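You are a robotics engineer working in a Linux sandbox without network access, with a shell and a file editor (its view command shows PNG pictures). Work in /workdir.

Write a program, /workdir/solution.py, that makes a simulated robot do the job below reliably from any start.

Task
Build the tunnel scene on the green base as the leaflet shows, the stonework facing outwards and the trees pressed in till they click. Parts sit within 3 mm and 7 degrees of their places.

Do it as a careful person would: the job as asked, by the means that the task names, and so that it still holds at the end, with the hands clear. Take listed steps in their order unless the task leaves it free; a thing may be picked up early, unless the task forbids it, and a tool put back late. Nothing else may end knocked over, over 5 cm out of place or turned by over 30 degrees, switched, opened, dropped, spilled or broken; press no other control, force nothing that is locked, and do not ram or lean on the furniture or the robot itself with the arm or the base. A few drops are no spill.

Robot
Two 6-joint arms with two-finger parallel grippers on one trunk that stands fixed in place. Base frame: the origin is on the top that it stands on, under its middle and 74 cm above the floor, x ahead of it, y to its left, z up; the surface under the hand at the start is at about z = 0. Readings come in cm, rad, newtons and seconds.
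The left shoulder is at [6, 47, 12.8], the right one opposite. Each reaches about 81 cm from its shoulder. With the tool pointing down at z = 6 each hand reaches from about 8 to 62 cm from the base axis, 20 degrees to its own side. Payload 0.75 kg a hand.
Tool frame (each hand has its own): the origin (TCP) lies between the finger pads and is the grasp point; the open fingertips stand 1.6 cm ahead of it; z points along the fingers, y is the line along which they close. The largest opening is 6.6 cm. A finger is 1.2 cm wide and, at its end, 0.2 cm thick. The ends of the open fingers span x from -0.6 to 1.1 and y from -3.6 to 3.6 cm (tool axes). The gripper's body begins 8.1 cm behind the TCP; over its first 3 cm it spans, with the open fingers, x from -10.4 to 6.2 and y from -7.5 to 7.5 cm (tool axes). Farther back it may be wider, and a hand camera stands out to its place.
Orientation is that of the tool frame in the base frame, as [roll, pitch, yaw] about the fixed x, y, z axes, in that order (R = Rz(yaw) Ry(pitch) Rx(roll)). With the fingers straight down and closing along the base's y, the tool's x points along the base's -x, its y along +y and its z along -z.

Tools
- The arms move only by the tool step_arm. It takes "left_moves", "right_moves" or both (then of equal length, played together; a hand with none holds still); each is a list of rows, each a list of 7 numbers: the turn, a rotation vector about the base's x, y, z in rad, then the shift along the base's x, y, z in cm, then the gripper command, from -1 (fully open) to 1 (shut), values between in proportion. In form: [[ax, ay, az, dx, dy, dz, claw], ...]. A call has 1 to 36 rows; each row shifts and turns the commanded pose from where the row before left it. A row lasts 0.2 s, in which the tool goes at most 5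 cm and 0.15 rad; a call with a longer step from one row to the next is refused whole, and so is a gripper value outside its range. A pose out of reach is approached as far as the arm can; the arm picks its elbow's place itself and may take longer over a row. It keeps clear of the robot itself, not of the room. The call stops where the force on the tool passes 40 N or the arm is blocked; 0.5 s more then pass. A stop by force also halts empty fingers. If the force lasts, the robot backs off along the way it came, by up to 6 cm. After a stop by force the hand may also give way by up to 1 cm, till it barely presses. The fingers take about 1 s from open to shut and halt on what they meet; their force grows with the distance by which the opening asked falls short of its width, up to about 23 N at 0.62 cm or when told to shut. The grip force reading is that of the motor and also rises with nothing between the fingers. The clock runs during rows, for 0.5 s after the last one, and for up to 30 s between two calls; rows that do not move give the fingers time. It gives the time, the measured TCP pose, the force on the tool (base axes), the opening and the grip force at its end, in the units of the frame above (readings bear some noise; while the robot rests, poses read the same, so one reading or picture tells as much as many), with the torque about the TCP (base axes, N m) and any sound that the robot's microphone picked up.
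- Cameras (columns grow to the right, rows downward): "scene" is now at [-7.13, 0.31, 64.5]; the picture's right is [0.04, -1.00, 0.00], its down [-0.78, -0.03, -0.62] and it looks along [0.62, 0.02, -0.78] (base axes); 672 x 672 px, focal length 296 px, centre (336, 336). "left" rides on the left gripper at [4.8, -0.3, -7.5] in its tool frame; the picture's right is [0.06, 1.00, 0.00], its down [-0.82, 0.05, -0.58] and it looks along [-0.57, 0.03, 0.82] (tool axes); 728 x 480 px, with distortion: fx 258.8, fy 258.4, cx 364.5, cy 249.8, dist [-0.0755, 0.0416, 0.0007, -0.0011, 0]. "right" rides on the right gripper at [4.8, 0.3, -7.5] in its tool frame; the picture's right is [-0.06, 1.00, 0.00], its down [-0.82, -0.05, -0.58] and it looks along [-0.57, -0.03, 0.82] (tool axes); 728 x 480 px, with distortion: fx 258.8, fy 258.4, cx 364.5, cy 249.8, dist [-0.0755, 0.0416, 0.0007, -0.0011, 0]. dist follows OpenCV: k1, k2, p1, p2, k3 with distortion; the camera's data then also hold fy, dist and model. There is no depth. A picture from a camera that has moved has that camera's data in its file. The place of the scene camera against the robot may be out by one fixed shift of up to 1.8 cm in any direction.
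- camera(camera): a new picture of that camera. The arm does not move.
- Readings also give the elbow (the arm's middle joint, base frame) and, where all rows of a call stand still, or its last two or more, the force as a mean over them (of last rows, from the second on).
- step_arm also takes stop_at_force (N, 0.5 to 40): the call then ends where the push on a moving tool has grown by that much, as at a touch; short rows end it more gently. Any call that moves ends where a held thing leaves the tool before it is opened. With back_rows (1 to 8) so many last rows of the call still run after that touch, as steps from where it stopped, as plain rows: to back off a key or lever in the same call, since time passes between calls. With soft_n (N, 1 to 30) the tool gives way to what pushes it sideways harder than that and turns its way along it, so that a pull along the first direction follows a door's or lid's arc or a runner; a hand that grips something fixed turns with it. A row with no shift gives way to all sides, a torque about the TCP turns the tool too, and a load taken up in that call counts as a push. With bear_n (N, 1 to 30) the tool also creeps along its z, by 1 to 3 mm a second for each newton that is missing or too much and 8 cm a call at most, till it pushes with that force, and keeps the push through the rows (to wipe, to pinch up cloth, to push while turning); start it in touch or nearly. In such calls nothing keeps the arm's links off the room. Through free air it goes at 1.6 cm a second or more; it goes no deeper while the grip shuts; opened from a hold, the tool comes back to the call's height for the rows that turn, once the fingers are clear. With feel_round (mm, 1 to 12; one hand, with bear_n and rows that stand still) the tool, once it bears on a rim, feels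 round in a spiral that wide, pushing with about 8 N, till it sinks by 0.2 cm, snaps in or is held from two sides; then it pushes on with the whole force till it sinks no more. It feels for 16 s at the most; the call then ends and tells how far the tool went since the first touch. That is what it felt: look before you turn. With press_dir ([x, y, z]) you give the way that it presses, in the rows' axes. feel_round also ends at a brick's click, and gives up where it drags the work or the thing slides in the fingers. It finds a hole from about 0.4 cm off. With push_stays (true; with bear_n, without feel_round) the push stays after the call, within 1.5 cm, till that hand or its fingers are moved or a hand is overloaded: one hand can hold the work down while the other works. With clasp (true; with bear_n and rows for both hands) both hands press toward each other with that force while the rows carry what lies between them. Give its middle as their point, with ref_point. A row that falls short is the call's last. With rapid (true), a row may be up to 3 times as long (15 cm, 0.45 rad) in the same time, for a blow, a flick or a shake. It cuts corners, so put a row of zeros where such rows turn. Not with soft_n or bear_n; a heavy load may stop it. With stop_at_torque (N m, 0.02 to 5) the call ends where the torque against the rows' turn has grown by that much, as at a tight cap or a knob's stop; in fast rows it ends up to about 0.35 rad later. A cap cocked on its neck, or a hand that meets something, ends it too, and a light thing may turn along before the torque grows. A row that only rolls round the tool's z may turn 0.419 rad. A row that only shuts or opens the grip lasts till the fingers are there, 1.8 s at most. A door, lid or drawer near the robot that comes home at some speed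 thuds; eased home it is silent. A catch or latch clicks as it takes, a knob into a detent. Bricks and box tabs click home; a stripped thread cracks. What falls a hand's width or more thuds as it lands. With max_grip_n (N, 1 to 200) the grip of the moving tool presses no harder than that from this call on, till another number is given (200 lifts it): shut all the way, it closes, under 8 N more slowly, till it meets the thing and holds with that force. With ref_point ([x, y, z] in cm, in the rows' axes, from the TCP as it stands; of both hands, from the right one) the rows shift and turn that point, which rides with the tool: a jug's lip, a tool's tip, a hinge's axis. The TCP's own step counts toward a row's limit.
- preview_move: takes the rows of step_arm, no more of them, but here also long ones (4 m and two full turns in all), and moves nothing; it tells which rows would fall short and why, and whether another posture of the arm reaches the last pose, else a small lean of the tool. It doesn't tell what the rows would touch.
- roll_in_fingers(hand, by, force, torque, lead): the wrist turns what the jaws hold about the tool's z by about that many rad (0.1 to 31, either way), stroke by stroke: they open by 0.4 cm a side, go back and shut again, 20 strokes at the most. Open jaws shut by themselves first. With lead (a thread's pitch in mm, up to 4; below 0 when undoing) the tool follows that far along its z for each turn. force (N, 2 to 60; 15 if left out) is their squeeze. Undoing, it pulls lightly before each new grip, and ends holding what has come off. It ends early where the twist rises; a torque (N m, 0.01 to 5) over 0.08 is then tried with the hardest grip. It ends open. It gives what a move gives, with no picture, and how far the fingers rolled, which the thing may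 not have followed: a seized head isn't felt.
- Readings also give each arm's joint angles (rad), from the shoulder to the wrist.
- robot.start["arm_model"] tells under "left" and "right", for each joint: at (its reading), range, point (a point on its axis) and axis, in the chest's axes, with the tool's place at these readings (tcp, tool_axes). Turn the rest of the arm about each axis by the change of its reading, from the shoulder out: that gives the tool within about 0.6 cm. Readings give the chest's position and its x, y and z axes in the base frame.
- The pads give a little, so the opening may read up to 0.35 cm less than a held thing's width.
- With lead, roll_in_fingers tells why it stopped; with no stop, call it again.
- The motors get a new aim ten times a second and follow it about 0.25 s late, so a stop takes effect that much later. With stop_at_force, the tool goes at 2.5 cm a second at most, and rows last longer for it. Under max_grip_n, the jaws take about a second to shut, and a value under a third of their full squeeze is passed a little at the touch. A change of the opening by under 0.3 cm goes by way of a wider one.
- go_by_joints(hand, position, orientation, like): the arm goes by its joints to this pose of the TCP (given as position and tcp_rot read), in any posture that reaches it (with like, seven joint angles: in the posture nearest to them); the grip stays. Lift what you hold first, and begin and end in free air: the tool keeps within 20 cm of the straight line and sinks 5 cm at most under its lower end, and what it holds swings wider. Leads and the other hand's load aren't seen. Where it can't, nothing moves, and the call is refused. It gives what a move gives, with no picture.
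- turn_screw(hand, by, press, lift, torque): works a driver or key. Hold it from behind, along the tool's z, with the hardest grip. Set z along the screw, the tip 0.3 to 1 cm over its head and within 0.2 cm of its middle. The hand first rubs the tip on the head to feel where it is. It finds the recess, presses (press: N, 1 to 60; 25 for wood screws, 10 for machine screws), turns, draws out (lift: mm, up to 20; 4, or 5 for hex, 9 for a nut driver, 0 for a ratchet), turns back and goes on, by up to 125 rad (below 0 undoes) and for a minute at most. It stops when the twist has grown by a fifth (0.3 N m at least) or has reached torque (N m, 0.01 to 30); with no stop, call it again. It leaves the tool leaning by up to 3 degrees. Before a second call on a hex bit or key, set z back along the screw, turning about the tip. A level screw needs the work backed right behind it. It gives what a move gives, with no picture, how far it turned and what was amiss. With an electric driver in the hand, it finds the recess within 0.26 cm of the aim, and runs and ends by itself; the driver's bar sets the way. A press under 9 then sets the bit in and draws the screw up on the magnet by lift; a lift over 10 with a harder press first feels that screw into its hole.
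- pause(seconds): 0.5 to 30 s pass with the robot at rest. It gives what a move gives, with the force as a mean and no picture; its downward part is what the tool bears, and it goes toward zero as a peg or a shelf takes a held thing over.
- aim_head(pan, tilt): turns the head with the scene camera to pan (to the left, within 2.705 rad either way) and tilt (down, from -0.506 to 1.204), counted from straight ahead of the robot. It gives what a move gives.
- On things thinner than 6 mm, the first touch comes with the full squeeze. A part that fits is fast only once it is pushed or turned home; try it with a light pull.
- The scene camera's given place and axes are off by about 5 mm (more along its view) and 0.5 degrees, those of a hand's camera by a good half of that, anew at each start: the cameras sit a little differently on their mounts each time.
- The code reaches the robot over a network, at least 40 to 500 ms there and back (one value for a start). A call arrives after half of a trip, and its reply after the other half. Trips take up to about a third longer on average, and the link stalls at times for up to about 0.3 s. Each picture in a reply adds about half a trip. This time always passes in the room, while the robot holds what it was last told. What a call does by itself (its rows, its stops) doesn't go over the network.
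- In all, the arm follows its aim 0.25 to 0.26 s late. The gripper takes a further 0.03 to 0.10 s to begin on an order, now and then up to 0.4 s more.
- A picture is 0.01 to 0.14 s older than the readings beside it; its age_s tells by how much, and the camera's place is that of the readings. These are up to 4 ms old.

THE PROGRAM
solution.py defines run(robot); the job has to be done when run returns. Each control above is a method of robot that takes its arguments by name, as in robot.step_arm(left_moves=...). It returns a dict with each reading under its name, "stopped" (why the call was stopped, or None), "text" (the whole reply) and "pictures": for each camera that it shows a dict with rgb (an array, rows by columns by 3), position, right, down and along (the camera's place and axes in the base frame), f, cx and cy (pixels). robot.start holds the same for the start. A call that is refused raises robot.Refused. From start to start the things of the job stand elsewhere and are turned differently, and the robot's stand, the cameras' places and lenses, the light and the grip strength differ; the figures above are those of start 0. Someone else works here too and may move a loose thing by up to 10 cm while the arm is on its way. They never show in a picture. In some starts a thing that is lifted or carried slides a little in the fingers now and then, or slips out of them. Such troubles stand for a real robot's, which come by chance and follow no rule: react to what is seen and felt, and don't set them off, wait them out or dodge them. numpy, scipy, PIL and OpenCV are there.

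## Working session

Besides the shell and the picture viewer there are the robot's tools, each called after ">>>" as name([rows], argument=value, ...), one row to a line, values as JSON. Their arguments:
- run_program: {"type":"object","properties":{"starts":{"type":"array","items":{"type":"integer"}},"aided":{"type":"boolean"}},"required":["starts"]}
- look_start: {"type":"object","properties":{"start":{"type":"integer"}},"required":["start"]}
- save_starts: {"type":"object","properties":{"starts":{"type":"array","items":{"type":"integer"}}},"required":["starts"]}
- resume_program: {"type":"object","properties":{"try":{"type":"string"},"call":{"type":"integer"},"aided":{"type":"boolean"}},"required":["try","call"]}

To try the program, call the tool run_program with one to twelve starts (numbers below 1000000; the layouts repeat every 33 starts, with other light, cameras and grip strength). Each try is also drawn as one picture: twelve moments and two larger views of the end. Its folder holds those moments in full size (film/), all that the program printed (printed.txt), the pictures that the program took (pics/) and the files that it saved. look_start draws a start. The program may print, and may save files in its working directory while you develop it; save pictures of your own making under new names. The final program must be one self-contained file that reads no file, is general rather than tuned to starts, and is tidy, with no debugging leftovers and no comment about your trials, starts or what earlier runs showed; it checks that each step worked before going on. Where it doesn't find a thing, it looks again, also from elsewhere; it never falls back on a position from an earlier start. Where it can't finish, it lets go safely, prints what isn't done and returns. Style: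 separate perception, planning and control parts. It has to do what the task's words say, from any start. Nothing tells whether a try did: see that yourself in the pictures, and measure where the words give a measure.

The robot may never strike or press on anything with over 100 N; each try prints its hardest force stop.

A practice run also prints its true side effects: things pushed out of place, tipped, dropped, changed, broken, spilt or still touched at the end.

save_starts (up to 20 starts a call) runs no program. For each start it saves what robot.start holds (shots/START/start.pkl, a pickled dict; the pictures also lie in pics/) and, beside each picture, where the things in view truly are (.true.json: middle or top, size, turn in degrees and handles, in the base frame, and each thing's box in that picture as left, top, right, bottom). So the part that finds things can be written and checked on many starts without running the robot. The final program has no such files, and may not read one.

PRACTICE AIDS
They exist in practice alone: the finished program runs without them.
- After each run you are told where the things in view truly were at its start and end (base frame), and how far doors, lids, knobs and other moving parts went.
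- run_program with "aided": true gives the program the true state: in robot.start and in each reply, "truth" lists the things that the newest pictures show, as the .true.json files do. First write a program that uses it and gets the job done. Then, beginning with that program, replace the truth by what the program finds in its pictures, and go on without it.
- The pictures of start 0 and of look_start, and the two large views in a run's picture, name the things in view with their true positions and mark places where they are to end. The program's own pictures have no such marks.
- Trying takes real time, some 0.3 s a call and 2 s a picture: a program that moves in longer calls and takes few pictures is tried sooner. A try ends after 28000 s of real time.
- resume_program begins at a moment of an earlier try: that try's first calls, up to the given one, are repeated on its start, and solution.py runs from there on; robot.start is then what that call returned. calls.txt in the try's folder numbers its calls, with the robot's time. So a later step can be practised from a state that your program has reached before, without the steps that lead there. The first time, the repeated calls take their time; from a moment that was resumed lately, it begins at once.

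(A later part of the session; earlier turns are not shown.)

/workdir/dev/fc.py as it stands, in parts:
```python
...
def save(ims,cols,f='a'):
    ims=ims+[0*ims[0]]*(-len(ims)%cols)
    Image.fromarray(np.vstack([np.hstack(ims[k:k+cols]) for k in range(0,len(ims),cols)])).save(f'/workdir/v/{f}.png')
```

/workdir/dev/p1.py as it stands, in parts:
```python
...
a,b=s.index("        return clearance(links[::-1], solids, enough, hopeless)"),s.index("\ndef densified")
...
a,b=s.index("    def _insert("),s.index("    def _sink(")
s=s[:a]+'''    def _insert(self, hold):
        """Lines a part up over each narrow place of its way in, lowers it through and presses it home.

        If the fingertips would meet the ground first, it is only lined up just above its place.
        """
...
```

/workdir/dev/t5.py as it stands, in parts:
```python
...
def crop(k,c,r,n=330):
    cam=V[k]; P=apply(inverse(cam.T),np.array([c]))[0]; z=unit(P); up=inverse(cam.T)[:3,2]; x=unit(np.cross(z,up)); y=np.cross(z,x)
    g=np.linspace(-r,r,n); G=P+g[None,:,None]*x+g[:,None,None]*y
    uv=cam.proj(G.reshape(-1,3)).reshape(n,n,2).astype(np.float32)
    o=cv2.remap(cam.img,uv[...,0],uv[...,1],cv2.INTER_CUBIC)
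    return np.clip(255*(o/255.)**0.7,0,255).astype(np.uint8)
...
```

View /workdir/v/a.png

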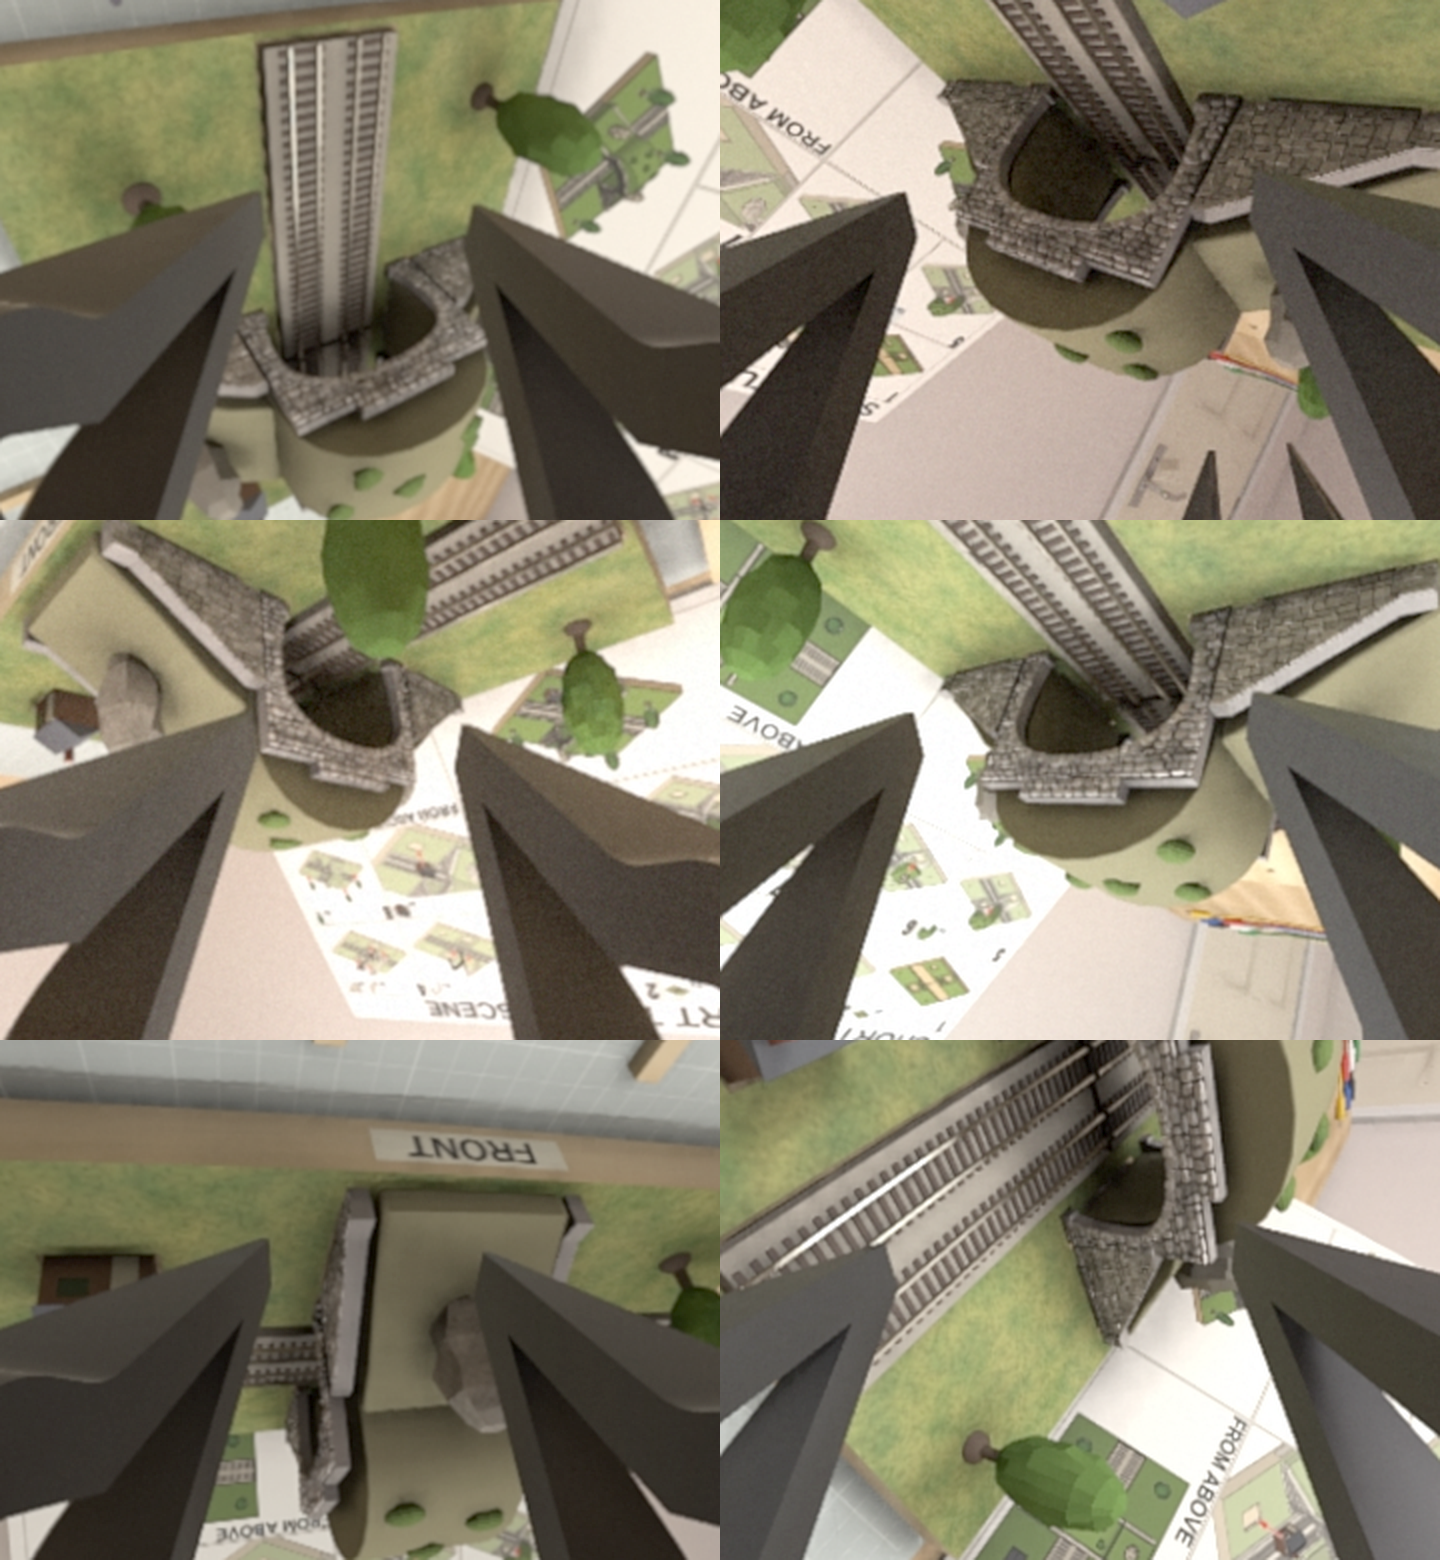

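View /workdir/runs/032_start1018/pics/862_left.png

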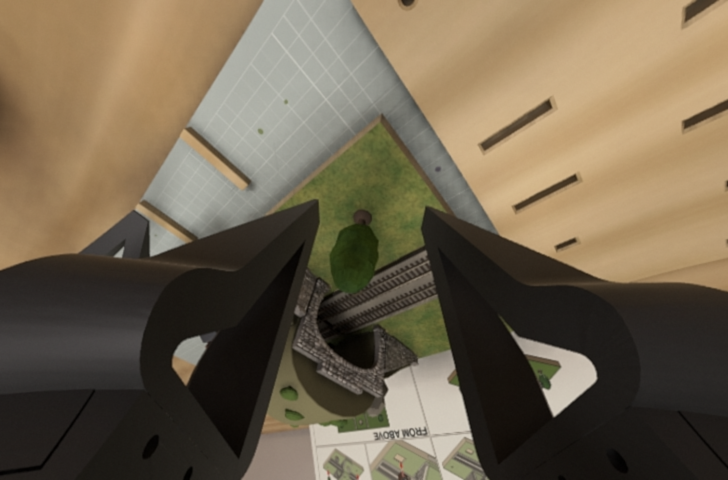

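View /workdir/runs/032_start1019/film.png

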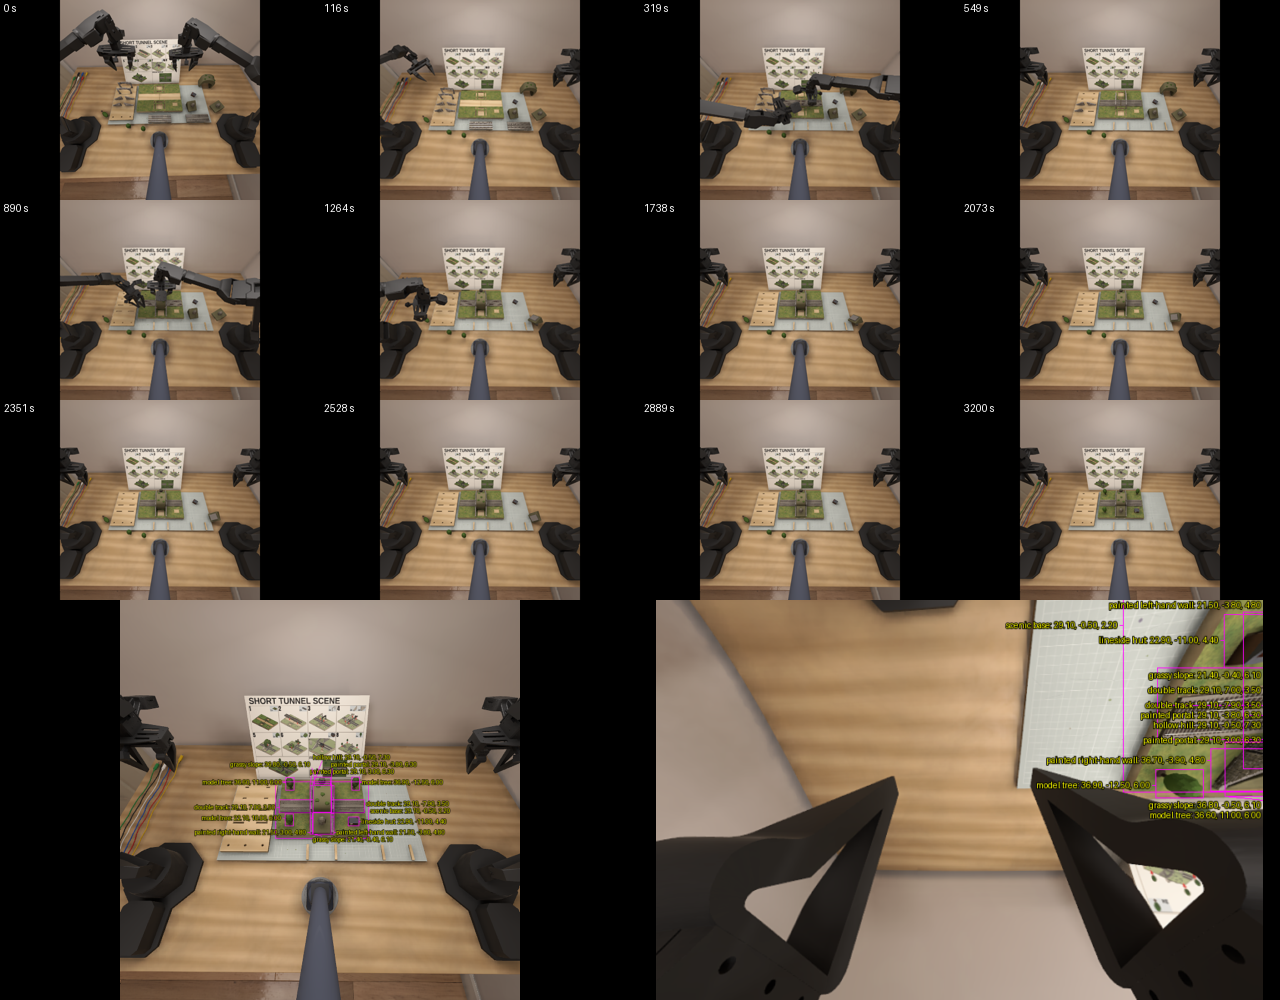

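```bash
cd /workdir; ls runs/032_start1019/pics/*.png | wc -l; ls runs/032_start1019/pics | grep png | sort -n | tr '\n' ' ' | sed 's/.png//g' | cut -c1-6000; echo; grep -v "step_arm$\|camera$" runs/032_start1019/calls.txt | head
```

```text
516
000_left 000_right 000_scene 005_scene 006_scene 008_left 011_left 013_left 016_left 018_left 022_right 025_right 027_right 030_right 032_right 035_scene 037_right 040_right 043_right 045_right 048_right 050_right 053_right 055_right 059_left 062_left 066_right 068_right 072_left 075_left 077_left 080_left 082_left 085_left 087_left 090_left 092_left 094_left 099_right 113_left 114_right 122_left 123_right 141_left 142_right 146_scene 149_right 158_left 159_right 164_left 165_right 174_left 175_right 178_left 180_right 184_scene 187_left 197_left 198_right 202_left 203_right 210_left 211_right 218_left 219_right 224_scene 227_left 241_left 242_right 246_left 247_right 253_left 254_right 261_left 262_right 264_left 266_right 271_scene 274_left 285_left 286_right 292_left 293_right 301_left 302_right 309_left 310_right 314_scene 317_left 329_left 330_right 336_left 337_right 345_left 346_right 354_left 355_right 359_scene 362_left 377_left 378_right 385_left 386_right 393_left 394_right 401_left 402_right 405_left 407_right 411_scene 414_left 423_left 424_right 432_left 433_right 437_left 438_right 445_left 446_right 448_left 450_right 454_scene 457_right 466_left 467_right 477_left 478_right 490_left 491_right 498_left 499_right 506_left 507_right 510_left 512_right 515_scene 518_right 529_left 530_right 535_left 536_right 544_left 545_right 557_left 558_right 565_left 566_right 570_scene 573_right 583_left 585_right 589_scene 591_right 593_right 595_right 597_right 599_right 601_right 603_right 605_right 607_right 609_right 612_left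 615_right 618_right 620_right 622_right 624_right 627_left 630_right 632_right 634_right 637_left 640_right 644_left 647_right 649_right 651_right 654_left 656_scene 658_right 660_right 662_right 664_right 666_right 668_right 670_right 673_left 676_right 678_right 680_right 684_left 687_right 689_right 691_right 694_left 697_right 699_right 701_right 704_left 707_right 710_left 713_scene 715_right 717_right 719_right 721_right 723_right 725_right 727_right 730_left 733_right 735_right 737_right 739_right 741_right 745_left 748_right 750_right 752_right 755_left 758_right 761_left 764_right 766_right 768_right 771_left 773_scene 775_right 777_right 779_right 781_right 783_right 785_right 787_right 789_right 791_right 794_left 797_right 800_left 803_right 806_left 810_right 813_left 816_right 818_right 820_right 823_left 825_scene 827_right 829_right 831_right 833_right 835_right 837_right 839_right 841_right 843_right 845_right 847_right 850_left 853_right 855_right 857_right 859_right 861_right 865_left 868_right 871_left 874_right 877_left 880_right 882_right 884_right 887_left 889_scene 891_right 893_right 895_right 897_right 899_right 901_right 903_right 905_right 907_right 909_right 911_right 914_left 917_right 919_right 921_right 923_right 925_right 929_left 932_right 934_right 936_right 938_right 940_right 943_left 946_right 949_left 952_right 954_right 956_right 959_right 968_right 970_right 972_scene 974_right 976_right 978_right 980_right 982_right 984_right 986_right 988_right 990_right 992_right 994_right 996_right 999_left 1002_right 1005_left 1008_right 1010_right 1012_right 1015_left 1018_right 1022_left 1025_right 1027_right 1029_right 1031_scene 1033_right 1035_right 1037_right 1039_right 1041_right 1043_right 1045_right 1048_right 1055_right 1057_right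 1059_scene 1061_right 1063_right 1065_right 1067_right 1069_right 1071_right 1073_right 1075_right 1077_right 1079_right 1082_left 1085_right 1087_right 1089_right 1091_scene 1093_right 1095_right 1097_right 1099_right 1101_right 1103_right 1105_right 1107_right 1109_right 1111_right 1114_left 1117_right 1119_right 1121_right 1123_right 1125_right 1128_left 1131_right 1133_right 1135_right 1138_left 1142_right 1145_left 1148_right 1150_right 1152_scene 1154_right 1156_right 1158_right 1160_right 1162_right 1164_right 1166_right 1168_right 1170_right 1172_right 1175_left 1178_right 1180_right 1182_right 1184_scene 1186_right 1188_right 1190_right 1192_right 1194_right 1196_right 1199_right 1201_right 1203_right 1205_right 1207_right 1209_right 1212_left 1215_right 1217_right 1219_right 1222_right 1229_scene 1230_scene 1232_right 1234_right 1236_right 1238_right 1240_right 1242_right 1244_right 1246_right 1249_left 1252_right 1254_right 1256_right 1258_right 1260_right 1263_left 1266_right 1268_right 1270_right 1273_left 1276_right 1279_left 1282_right 1284_right 1286_right 1289_right 1291_right 1294_left 1296_scene 1298_right 1300_right 1302_right 1304_right 1306_right 1308_right 1310_right 1314_right 1322_left 1323_right 1328_left 1329_right 1334_left 1335_right 1342_left 1343_right 1347_scene 1350_right 1362_left 1363_right 1368_left 1369_right 1377_left 1378_right 1382_left 1383_right 1390_left 1391_right 1393_left 1395_right 1399_scene 1402_right 1412_left 1413_right 1417_left 1418_right 1425_left 1426_right 1433_left 1434_right 1436_left 1438_right 1442_scene 1445_right 1455_left 1456_right 1463_left 1464_right 1474_left 1475_right 1479_scene 1482_left 1493_left 1494_right 1500_left 1501_right 1512_left 1513_right 1517_scene 1520_left 1529_left 1530_right 1536_left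 1537_right 1547_left 1548_right 1551_left 1553_right 

3 7.2 s aim_head
```

```bash
cd /workdir; cat > dev/v5.py <<'EOF'
"""v5.py RUN_START n...: pictures by file number, cropped round the middle"""
import sys,glob,numpy as np,cv2
from PIL import Image
d='/workdir/runs/'+sys.argv[1].replace('_','_start'); ims=[]
for n in sys.argv[2:]:
    f=glob.glob(d+'/pics/%03d_*.png'%int(n))[0]
    im=Image.open(f).convert('RGB'); im=im.crop((124,60,604,420) if 'scene' not in f else (176,200,576,500)).resize((400,300),Image.LANCZOS)
    im=(255*(np.array(im)/255)**.7).astype(np.uint8); cv2.putText(im,n,(4,20),0,.6,(255,255,0),2); ims.append(im)
ims+=[0*ims[0]]*(-len(ims)%4)
Image.fromarray(np.vstack([np.hstack(ims[k:k+4]) for k in range(0,len(ims),4)])).save('/workdir/v/a.png')
EOF
dev/py dev/v5.py 032_1019 573 589 591 593 658 660 959 968 970 1048 1055 1057 1222 1232 1234 1298 1300 1314 1322 1323
```

```text
(no output)
```

View /workdir/v/a.png

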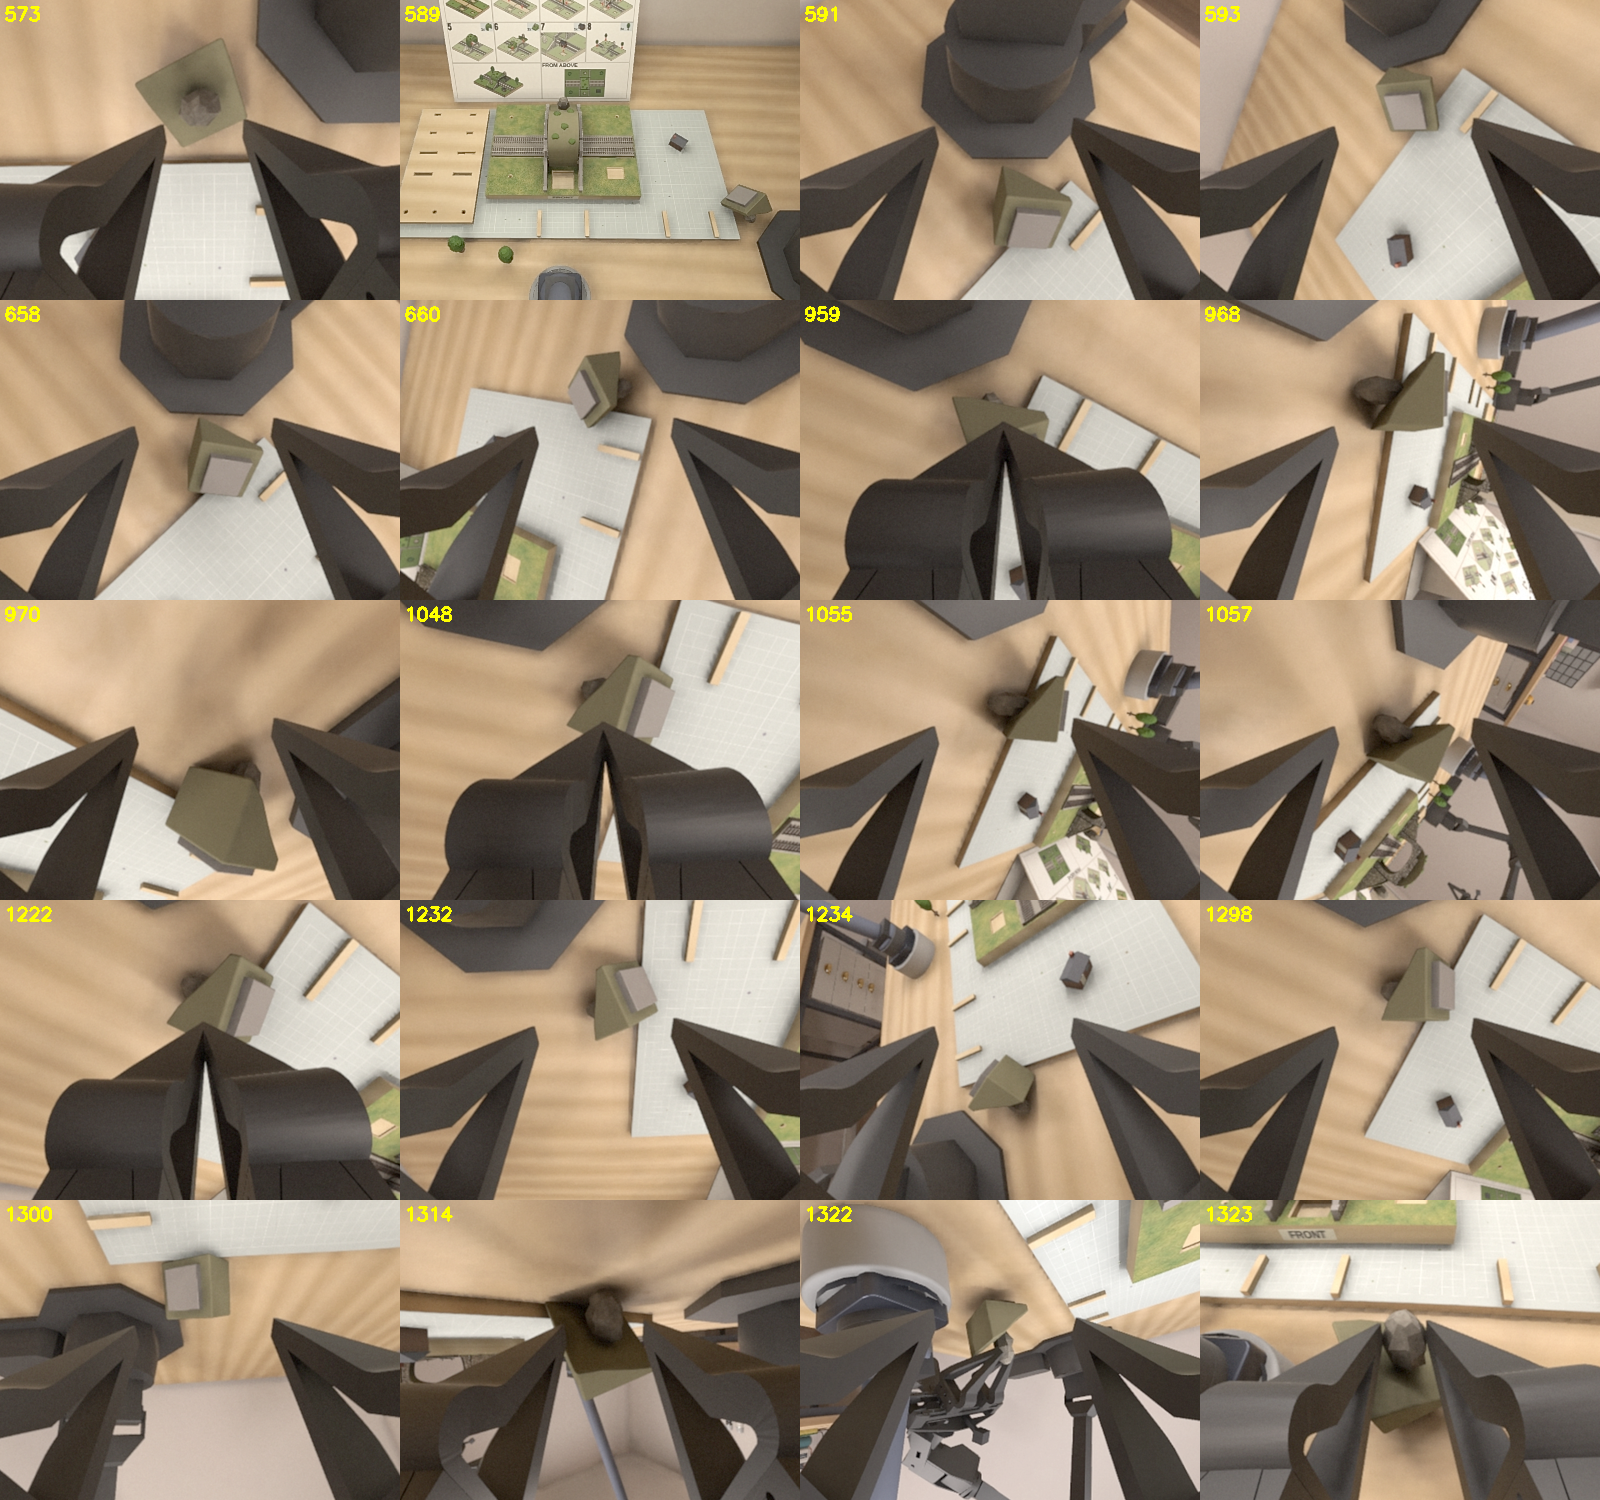

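```bash
cd /workdir; cat src/f_planning.py
```

```text
# ======================================================================================
# Planning
# ======================================================================================

LIFT = 2.2  # a part is drawn up by this much before it is carried
PARKING_COST = 6.0
MOST_CARRIES = 5  # for one part
CEILING = pose((0, 0, 7.2 - TABLE_TOP))  # the table raised to above anything that may stand on it
HOME = {hand: joint_angles(inverse(SHOULDER[hand]) @ pose((27, 41 * side, 26), np.diag([-1.0, 1, -1])))
        for hand, side in zip(HANDS, SIDES)}


def other(hand):
    return HANDS[1 - HANDS.index(hand)]


def gape(grip):
    """The opening with which the fingers come to a grip and leave it."""
    return min(grip.width + 1.5, WIDE_OPEN)


def fits(grip, opening):
    """Whether shut fingers with this opening hold a part by a grip."""
    return max(grip.width - 0.6, SHUT) < opening < grip.width + 0.35


@dataclass(eq=False)
class Station:
    """A pose at which a part is taken up or put down."""
    pose: np.ndarray
    way_in: np.ndarray  # offsets in the world through which it passes; at the last one it first touches
    cost: float = 0.0
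    seat: np.ndarray = None  # set if it is a seat on the base
    goal: bool = False


@dataclass(eq=False)
class Stroke:
    """A way to move a part with the tips of the shut fingers."""
    hand: str
    part: Part
    poses: np.ndarray  # of the tool; the first two and the last two are clear of the part
    outcome: np.ndarray  # the pose that the part should have afterwards


@cache
def grasps_of(kind):
    """All ways to take a part: each of its grips from all directions in which the hand has room."""
    grasps = []
    for grip in kind.grips:
        ahead = X if grip.axis @ Z else -Z
        level = np.column_stack([np.cross(grip.axis, ahead), grip.axis, ahead])
        turns = spin(grip.axis, np.arange(48) * 7.5 * DEG)[:, None] @ level @ spin(Z, [0, np.pi])
        poses = pose(grip.point, turns.reshape(-1, 3, 3)) @ pose((-PAD_X, 0, grip.beyond - FINGERTIP))
        hand, part = hand_solids(poses, grip.width + 0.6)[:2] + hand_solids(poses, gape(grip)), [(kind.shape, ORIGIN)]
        for T in poses[(clearance(hand[:4], part, 0.1, 0) > 0.03) & (clearance(hand[4:], part, 0.6, 0.5) > 0.5)]:
            local = apply(inverse(T), kind.shape.probes)
            deepest = local[abs(local[:, 0] - PAD_X) < 1.0, 2].min()
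            grasps.append(Grasp(grip, T, FINGERTIP - deepest + 1.2))
    return grasps


def tool_attitudes(count):
    """Random attitudes in which the tool points more or less down."""
    headings, rolls = spin(Z, RANDOM.uniform(0, 2 * np.pi, (2, count)))
    return headings @ spin(Y, np.pi - RANDOM.uniform(0, 65 * DEG, count)) @ rolls


def posture_cost(q):
    """Grows as the arm nears its full stretch, where it moves coarsely."""
    cost = (0.72 / q[..., 2]) ** 4 + 0.08 * q[..., 5] ** 2 + 0.1 * q[..., 3] ** 2 + (0.35 / q[..., 4]) ** 4
    return np.where(within_limits(q, margin=0.08), cost, np.inf)


def cheapest_chain(costs, stations):
    """The cheapest carries (from, option, to) that lead from the first station to a goal.

    costs[station, option] is the cost of having a hand and grasp at a station.
    """
    arriving = np.array([station.cost for station in stations])
    to_go, levels = np.array([0 if station.goal else np.inf for station in stations]), []
    for _ in range(MOST_CARRIES):
        onward = costs + (to_go + arriving)[:, None]
        total = costs + onward.min(0)
        to_go = total.min(1)
        levels.append((to_go[0], total.argmin(1), onward.argmin(0)))
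    count = min(range(MOST_CARRIES), key=lambda level: levels[level][0])
    if np.isinf(levels[count][0]):
        return np.inf, []
    chain, here = [], 0
    for _, option, there in levels[count::-1]:
        chain.append((here, option[here], there[option[here]]))
        here = chain[-1][2]
    return levels[count][0], chain


class Planner:
    """Chooses grasps, places to put a part down for a new grasp, viewpoints and routes."""

    def __init__(self, world):
        self.world, self.calibration = world, world.calibration
        self.failures = []  # (hand, tool pose) at which taking up or putting down has gone wrong

    # ---- grasps and stations

    def next_carry(self, kind, seat):
        """The next carry that serves to fill a seat, as (hold, station), or None.

        If a part is held already, the carry begins with that hold. Parts that are in the way are put aside first.
        """
        world, goal = self.world, replace(self._seat_station(kind, seat), cost=0, goal=True)
        on_seat = self._parts_near(kind, goal.pose, 0.05)
        if world.hold:
            usable = world.hold.part.kind is kind and not on_seat
            return usable and self._carry_to(goal, [world.hold.part]) or self.carry_aside(world.hold.part)
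        parts = [part for part in on_seat or world.loose_parts(kind) if part.kind is kind]
        carry = len(on_seat) < 2 and parts and self._carry_to(goal, parts)
        for part in on_seat:
            carry = carry or self.carry_aside(part)
        if parts and not carry:
            carry = self._clearing(goal, parts)
        return carry or None

    def _clearing(self, goal, parts):
        """A carry that puts aside a neighbour which keeps the parts from a goal, or None."""
        roomier = copy(self)
        roomier.world = copy(self.world)
        for T in [goal.pose] + [part.pose for part in parts]:
            for neighbour in roomier._parts_near(parts[0].kind, T, 4):
                if neighbour not in parts and (carry := self.carry_aside(neighbour)):
                    roomier.world.parts = [part for part in roomier.world.parts if part is not neighbour]
                    if roomier._carry_to(goal, parts):
                        return carry
        return None

    def carry_aside(self, part):
        """A carry of a part to any safe place, or None."""
        goals = [replace(station, goal=True) for station in self._parking(part, leaving=True) if station.seat is None]
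        return self._best_carry(part, goals)[1]

    def _carry_to(self, goal, parts):
        plans = [self._best_carry(part, [goal]) for part in parts]
        if min(cost for cost, _ in plans) > PARKING_COST + 1:
            plans = [self._best_carry(part, [goal] + self._parking(part)) for part in parts]
        return min(plans, key=lambda plan: plan[0])[1]

    def _parts_near(self, kind, T, distance):
        """The loose parts that lie within some distance of a part at a given pose."""
        return [part for part in self.world.loose_parts() if part not in map(self.world.load, HANDS)
                and clearance([(kind.shape, T[None])], [(part.kind.shape, part.pose)], distance)[0] < distance]

    def way_up(self, part):
        """The offsets through which a part is lifted: straight out of any slot, then away from close neighbours."""
        ends = LIFT * Z + np.vstack([0 * X, 0.9 * spin(Z, np.arange(8) * np.pi / 4) @ X])
        room = clearance([(part.kind.shape, shifted(part.pose, ends))], self.world.things(but=part), 0.8)
        return np.array([TAB * Z, ends[room.argmax()]])

    def _seat_station(self, kind, seat, yaw=0.0):
        T = self.calibration.base() @ seat
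        return Station(T @ flat_pose(0, 0, 0, yaw), kind.way_in @ T[:3, :3].T, PARKING_COST, seat)

    def _parking(self, part, leaving=False):
        """Free places for a part in the rack, on the base and on flat ground, its own unless it is to leave that."""
        world, kind, held = self.world, part.kind, part if self.world.hold or not leaving else None
        stations = [Station(T, np.outer([2.6, TAB], Z), PARKING_COST + 1) for T in kind.perches if kind is not TRACK]
        alike = [plate for plate in PLATES if plate is kind or {plate, kind} == set(WALLS)]
        stations += [self._seat_station(plate, slot, yaw)
                     for plate in alike for slot in plate.seats for yaw in (0, np.pi)]
        stations = [station for station in stations
                    if clearance([(kind.shape, station.pose[None])], world.things(but=held), 0.1)[0] > 0.05]
        kept_free = [(due.shape, self.calibration.base() @ seat) for due, seat in world.open_steps()]
        return stations + self._flat_places(kind, world.solids(but=held) + kept_free)

    def _flat_places(self, kind, solids):
        """For each way in which a part can lie, the best level and roomy places between the two arms."""
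        cell, eye = 0.5, np.array([0, -10, 1000.0])
        points = grid(np.arange(-24, 24, cell), np.arange(-32, 11, cell), 0.0)
        reach, material = (a.reshape(points.shape[:2]) for a in cast(solids, eye, points.reshape(-1, 3) - eye))
        heights = np.float32((1 - reach) * eye[2])
        firm = np.where((material == MAT) | (material == GRASS) | (heights < TABLE_TOP + 0.05), heights, -9)
        far = np.max([length((points - self.calibration.footing(hand)[:3, 3])[..., :2]) for hand in HANDS], 0)
        crowding = np.minimum(cv2.dilate(heights, cv2.getStructuringElement(cv2.MORPH_ELLIPSE, (29, 29))) - heights, 8)

        def footprint(corners, margin):
            outline = cv2.convexHull(np.int32(np.round(corners[:, :2] / cell)) + 22)
            return widened(cv2.fillConvexPoly(np.zeros((45, 45), np.uint8), outline, 1), margin / cell).astype(np.uint8)

        stations = []
        for (rank, up), yaw in product(enumerate(kind.rests), np.arange(12) * 30 * DEG):
            lying = pose(rotation=turn(yaw * Z) @ swing(up, Z)) @ pose(-kind.shape.middle)
            corners = apply(lying, kind.shape.corners)
            low = corners[:, 2].min()
            uneven = (cv2.dilate(heights, footprint(corners, 1.0), borderValue=99)
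                      - cv2.erode(firm, footprint(corners[corners[:, 2] < low + 0.15], 0.5)))
            dislike = np.where(uneven < 0.05, far + crowding, np.inf)
            for _ in range(2):
                best = np.unravel_index(dislike.argmin(), dislike.shape)
                if np.isfinite(dislike[best]):
                    stations.append(Station(shifted(lying, points[best] + (heights[best] - low) * Z),
                                            np.outer([1.6, 0], Z), PARKING_COST + min(rank, 1)))
                dislike[length(points - points[best]) < 10] = np.inf
        return stations

    def _best_carry(self, part, stations):
        """The cost of the best chain of carries that takes a part to a goal among the stations, and its first carry.

        Reach is worked out for all grasps at all stations, room only for those that come into question.
        """
        hold, kind = self.world.hold, part.kind
        stations = [Station(part.pose, self.way_up(part)[::-1], np.inf), *stations]
        grasps = grasps_of(kind) * (not hold or len(stations) > 2) + ([hold.grasp] if hold else [])
        twins = pose(rotation=spin(Z, np.arange(kind.symmetry) * 2 * np.pi / kind.symmetry))
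        tools = twins[:, None] @ np.array([grasp.pose for grasp in grasps])
        costs = np.array([[self._reach_costs(hand, station, tools, grasps) for hand in HANDS]
                          for station in stations])
        checked = np.isinf(costs)
        if hold:
            costs[0], checked[0] = np.inf, True
            costs[0, HANDS.index(hold.hand), 0, -1] = 0
        while True:
            cost, chain = cheapest_chain(costs.min(2).reshape(len(stations), -1), stations)
            ends = [(a, b, *divmod(option, len(grasps)))
                    for here, option, there in chain for a, b in ((there, here), (here, there))]
            unchecked = [(a, b, h) for a, b, h, g in ends if not checked[a, h, costs[a, h, :, g].argmin(), g]]
            if not unchecked:
                break
            a, b, h = unchecked[-1]
            through = np.where(checked[a, h], np.inf, costs[a, h] + np.minimum(costs[b, h].min(0), 50))
            batch = np.argsort(through, axis=None)[:min(40, np.isfinite(through).sum())]
            k, g = np.unravel_index(batch, through.shape)
            costs[a, h, k, g] += self._room_costs(HANDS[h], part, stations[a], tools[k, g], [grasps[i] for i in g])
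            checked[a, h, k, g] = True
        if not chain:
            return cost, None
        here, option, there = chain[0]
        h, g = divmod(option, len(grasps))
        first, last = (costs[end, h, :, g].argmin() for end in (here, there))
        return cost, (Hold(HANDS[h], part, replace(grasps[g], pose=tools[first, g])),
                      replace(stations[there], pose=stations[there].pose @ twins[last - first]))

    def _reach_costs(self, hand, station, tools, grasps):
        """What it costs to bring the tool to each of the poses at a station, with the ways in and out."""
        tools = station.pose @ tools
        tilts = np.arccos(np.clip(-tools[..., 2, 2], -1, 1))
        chosen = np.nonzero(tilts < 66 * DEG)
        T, leads = tools[chosen], np.array([grasp.lead for grasp in grasps])[chosen[1]]
        ways = [T, T @ pose(-leads[:, None] * Z), shifted(T, station.way_in[0])]
        costs = np.full(tilts.shape, np.inf)
        failed = sum(np.exp(-(((T - there)[:, :3] * (1.3, 1.3, 1.3, 0.3)) ** 2).sum((1, 2)))
                     for used, there in self.failures if used == hand)
        costs[chosen] = (posture_cost(self.calibration.readings(hand, np.array(ways))).max(0)
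                         + np.where(failed < 3.5, 4 * np.maximum(failed - 1, 0) ** 2, np.inf))
        return costs + (tilts / (35 * DEG)) ** 2 + np.array([grasp.grip.cost for grasp in grasps]) / 2

    def _room_costs(self, hand, part, station, tools, grasps):
        """What the nearness of other things adds to the cost of tool poses at a station.

        The open hand comes and goes along its fingers, the shut one along the station's way in.
        """
        world, tools = self.world, station.pose @ tools
        leads, gapes, widths, reaches = np.array([(grasp.lead, gape(grasp.grip), grasp.grip.width, grasp.grip.beyond)
                                                  for grasp in grasps]).T[..., None]
        open_ways = [tools @ pose(-share * leads * Z) for share in (0, 0.5, 1)]
        shut_ways = [shifted(tools, offset) for offset in (0, *station.way_in)]
        q = self.calibration.readings(hand, np.concatenate(open_ways + shut_ways))
        body, things, fixtures = world.arm(hand, q)[2:4], world.things(but=part), world.fixtures()

        def fingers(ways, openings):
            return hand_solids(np.concatenate(ways), np.concatenate([openings] * len(ways)))[:2]

        def cost(room, least, enough):
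            room = np.minimum(room.reshape(-1, len(tools)).min(0), enough)
            return np.where(room > least, 4 * ((enough - room) / (enough - least)) ** 2, np.inf)

        rules = ((fingers(open_ways, gapes), things, 0.15, 0.9),
                 (fingers(shut_ways, widths - 0.9), things, -0.35, 0.6),
                 (fingers(shifted(np.array(open_ways), (0.68 + reaches / 2) * Z), gapes), world.ground(), 0.5, 0.9),
                 (fingers(open_ways + shut_ways, gapes), fixtures, 0.3, 1.5),
                 (body, fixtures, 1.4, 3), (body, things + world.ground(), 0.5, 2))
        return cost(room_to_foot(q, gapes.max()), 0, 1.2) + sum(
            cost(clearance(links, solids, enough, least), least, enough) for links, solids, least, enough in rules)

    def off_the_ground(self, tool, opening):
        """A tool pose, raised if the fingertips would touch the ground there."""
        tools = shifted(tool, np.outer(np.arange(0, 1, 0.01), Z))
        return tools[(clearance(hand_solids(tools, opening)[:2], self.world.ground(), 0.1) > 0.095).argmax()]

    # ---- strokes

    def righting_stroke(self, part, upright):
        """A stroke that comes down beside a leaning portal and pushes it upright, or None."""
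        outward = upright[:3, 1] * np.sign(part.pose[:3, 2] @ upright[:3, 1])
        spot = apply(upright, max((grip.point for grip in part.kind.grips), key=lambda point: point[2]))
        turns = tool_attitudes(1500)
        turns = turns[turns[..., 2] @ outward < -0.36]
        tip_radii = abs(outward @ turns) @ (0.5, 0.18, 0)
        above, beside = 2 * outward + 3 * Z, 2 * outward
        return self._stroke(part, upright, pose(spot + np.outer(tip_radii + 0.15, outward), turns),
                            [above, beside, 0 * Z, beside, above])

    def freeing_stroke(self, part):
        """A stroke that bears on a lying part and draws it away from what it lies against, or None."""
        shape, solids = part.kind.shape, self.world.solids(but=part)
        shifts = 2.5 * spin(Z, np.arange(16) * np.pi / 8) @ X
        away = clearance([(shape, shifted(part.pose, shifts + 0.5 * Z))], solids, 0) @ shifts
        pull = 3 * unit(away)
        drawn = shifted(part.pose, np.outer([0.3, 0.6, 1], pull) + 0.3 * Z)
        if length(away) < 0.5 or clearance([(shape, drawn)], solids, 0).min() < 0:
            return None
        eye = apply(part.pose, part.kind.grips[0].point) + 20 * Z
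        spot = eye - cast([(shape, part.pose)], eye, -Z[None])[0] * Z
        turns = tool_attitudes(1500)
        return self._stroke(part, shifted(part.pose, pull), pose(spot, turns[turns[:, 2, 2] < -0.8]),
                            [4 * Z, 0.7 * Z, 0 * Z, pull, pull + Z, pull + 4 * Z], depth=0.5)

    def _stroke(self, part, outcome, tips, offsets, depth=0.0):
        """The best stroke that leads the fingertips through offsets from one of the poses `tips`, or None.

        While they touch the part, they aim lower by `depth`.
        """
        ways = shifted(tips @ pose((-PAD_X, 0, -FINGERTIP)), np.array(offsets)[:, None])
        q = np.array([self.calibration.readings(hand, ways) for hand in HANDS])
        costs, solids = posture_cost(q).max(1) + 6 * tips[:, 2, 2], self.world.solids(but=part)
        ways[2:-2, :, 2, 3] -= depth
        for h, k in zip(*np.unravel_index(np.argsort(costs, axis=None)[:np.isfinite(costs).sum()], costs.shape)):
            arm = self.world.arm(HANDS[h], q[h, :, k], 0)
            if clearance(arm[:2], solids, 0.5).min() > 0.35 and clearance(arm[2:4], solids, 1.5).min() > 1.4:
                return Stroke(HANDS[h], part, ways[:, k], outcome)
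        return None

    # ---- viewpoints

    def viewpoints(self, hand, target, distances, dislike, obstacles=()):
        """Roomy postures from which a hand's camera faces a point, best first, with the camera's places.

        `dislike` gives a cost for each direction from the point to the camera.
        """
        count = 2500
        turns = tool_attitudes(count)
        toward = -(turns @ spin(Y, RANDOM.uniform(-52 * DEG, -14 * DEG, count)))[..., 2]
        spans = RANDOM.uniform(*distances, count)
        eyes = target + spans[:, None] * toward
        q = self.calibration.readings(hand, pose(eyes - turns @ CAMERA_MOUNT[hand][:3, 3], turns))
        costs = 0.3 * posture_cost(q) + 0.6 * abs(q - self.world.arms[hand].q).max(1) + spans / 6 + dislike(toward)
        best = np.argsort(costs)[:np.isfinite(costs).sum()]
        for first in range(0, len(best), 100):
            batch = best[first:first + 100]
            for k in batch[self.room(hand, q[batch], 2.5, 2.4, obstacles) > 2.4]:
                yield q[k], eyes[k]

    def watch_posts(self, hold, station):
        """Postures from which the free hand sees a held part going into a station, best first."""
        shape, hand = hold.part.kind.shape, hold.hand
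        tool = station.pose @ hold.grasp.pose
        tools = [self.world.tool(hand), shifted(tool, station.way_in[-1]), tool @ pose(-hold.grasp.lead * Z)]
        arms = [self.world.arm(hand, self.calibration.readings(hand, T)) for T in tools]
        low = shifted(station.pose, station.way_in[-1])
        points, solids = apply(low, shape.points[::3]), self.world.solids(but=hold.part) + arms[1]

        def dislike(toward):
            return 3 * (1 - abs(toward @ tool[:3, 1])) + 4 * (toward[..., 2] - 0.5) ** 2

        def worth(view):
            rays = points - view[1]
            reach, behind = cast(solids, view[1], rays)
            shown = np.minimum(reach, cast([(shape, low)], view[1], rays)[0]) > 0.99
            telling = np.mean(shown * np.where((behind == shape.material[::3]) | (behind == ROBOT), 0.3, 1))
            return np.log(telling + 1e-3) - 0.3 * dislike(unit(-rays.mean(0))) - np.log(length(rays.mean(0)))

        near, target = 9 + 1.3 * shape.radius, apply(low, shape.middle) + station.way_in[0] / 3
        views = self.viewpoints(other(hand), target, (near, near + 14), dislike,
                                [solid for arm in arms for solid in arm[3::-1]])
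        return [q for q, _ in sorted(islice(views, 40), key=worth, reverse=True)]

    # ---- routes

    def room(self, hand, q, enough, hopeless=-np.inf, obstacles=()):
        """For each posture, how far an arm and its load keep from everything else, up to `enough`.

        The robot guards itself by its readings, so the room that those leave counts as well.
        """
        world, hold = self.world, self.world.hold
        load, links = world.load(hand), world.arm(hand, q)[:4]
        if load:
            links.append((load.kind.shape, self.calibration.tool(hand, q) @ inverse(hold.grasp.pose)))
        solids = [*obstacles, *world.arm(other(hand)), *world.solids(but=load)] + [(TABLE, CEILING)] * world.uncharted
        opening, mate = world.arms[hand].opening, world.arms[other(hand)]
        as_read = arm_solids(SHOULDER[hand], q, opening)[:4], arm_solids(SHOULDER[other(hand)], mate.q, mate.opening)
        return np.min([clearance(links[::-1], solids, enough, hopeless), clearance(*as_read, enough, hopeless),
                       2 * room_to_foot(q, opening)], 0)

    def route(self, hand, goal, tries):
        """The roomiest of some paths that lead an arm to a goal, and whether it has room enough."""
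        best, least_lack = None, np.inf
        for path in islice(self._paths(hand, np.array([self.world.arms[hand].q, goal])), tries):
            if within_limits(path[2:], margin=-0.04).all():
                room = self.room(hand, path, 2.2)
                gone = np.cumsum([0, *length(np.diff(tool_pose(path)[:, :3, 3], axis=0))])
                needed = np.minimum(np.minimum(room[0] + 0.2 * np.maximum(gone - 3, 0),
                                               room[-1] + 0.2 * np.maximum(gone[-1] - gone - 3, 0)), 2.2)
                if (room > needed - 0.15).all():
                    return path, True
                lack = ((needed - room) / np.maximum(0.6 * needed, 0.15)).max()
                if lack < least_lack - 0.05:
                    best, least_lack = path, lack
        return best, least_lack < 1

    def _paths(self, hand, ends):
        """Paths between two postures that go up, across and down: plain ones first, then ones with random detours."""
        tools = self.calibration.tool(hand, ends)
        heights, plain = tools[:, 2, 3], ((0, 0), (3, 0), (6, 0), (10, 0), (15, 0), (6, 1), (15, 1))
        for k, (rise, by_home) in enumerate(cycle(plain)):
            detours = RANDOM.normal(size=(3, 6)) * RANDOM.choice((0, 0.3), (3, 1)) * (k >= len(plain))
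            climbs = np.maximum(min(heights.min() + rise + 0.4 * np.ptp(heights), 28) - heights, 0)
            legs = []
            for T, q, climb_by, slant in zip(tools, ends, climbs, detours):
                offsets = np.outer(np.linspace(0, climb_by, 6)[1:], (*slant[:2], 1))
                leg = self.calibration.readings(hand, shifted(T, offsets), min(q[2], 0.55))
                legs.append([q, *takewhile(lambda posture: within_limits(posture, margin=-0.02), leg)])
            middle = HOME[hand] if by_home else (legs[0][-1] + legs[1][-1]) / 2
            yield densified(np.array([*legs[0], middle + detours[2], *legs[1][::-1]]), 0.05)


def densified(path, step):
    """A path of postures with more put in between, so that no joint turns by more than `step` at once."""
    return np.vstack([np.linspace(a, b, int(abs(b - a).max() / step) + 1, endpoint=False)
                      for a, b in zip(path, path[1:])] + [path[-1:]])
```

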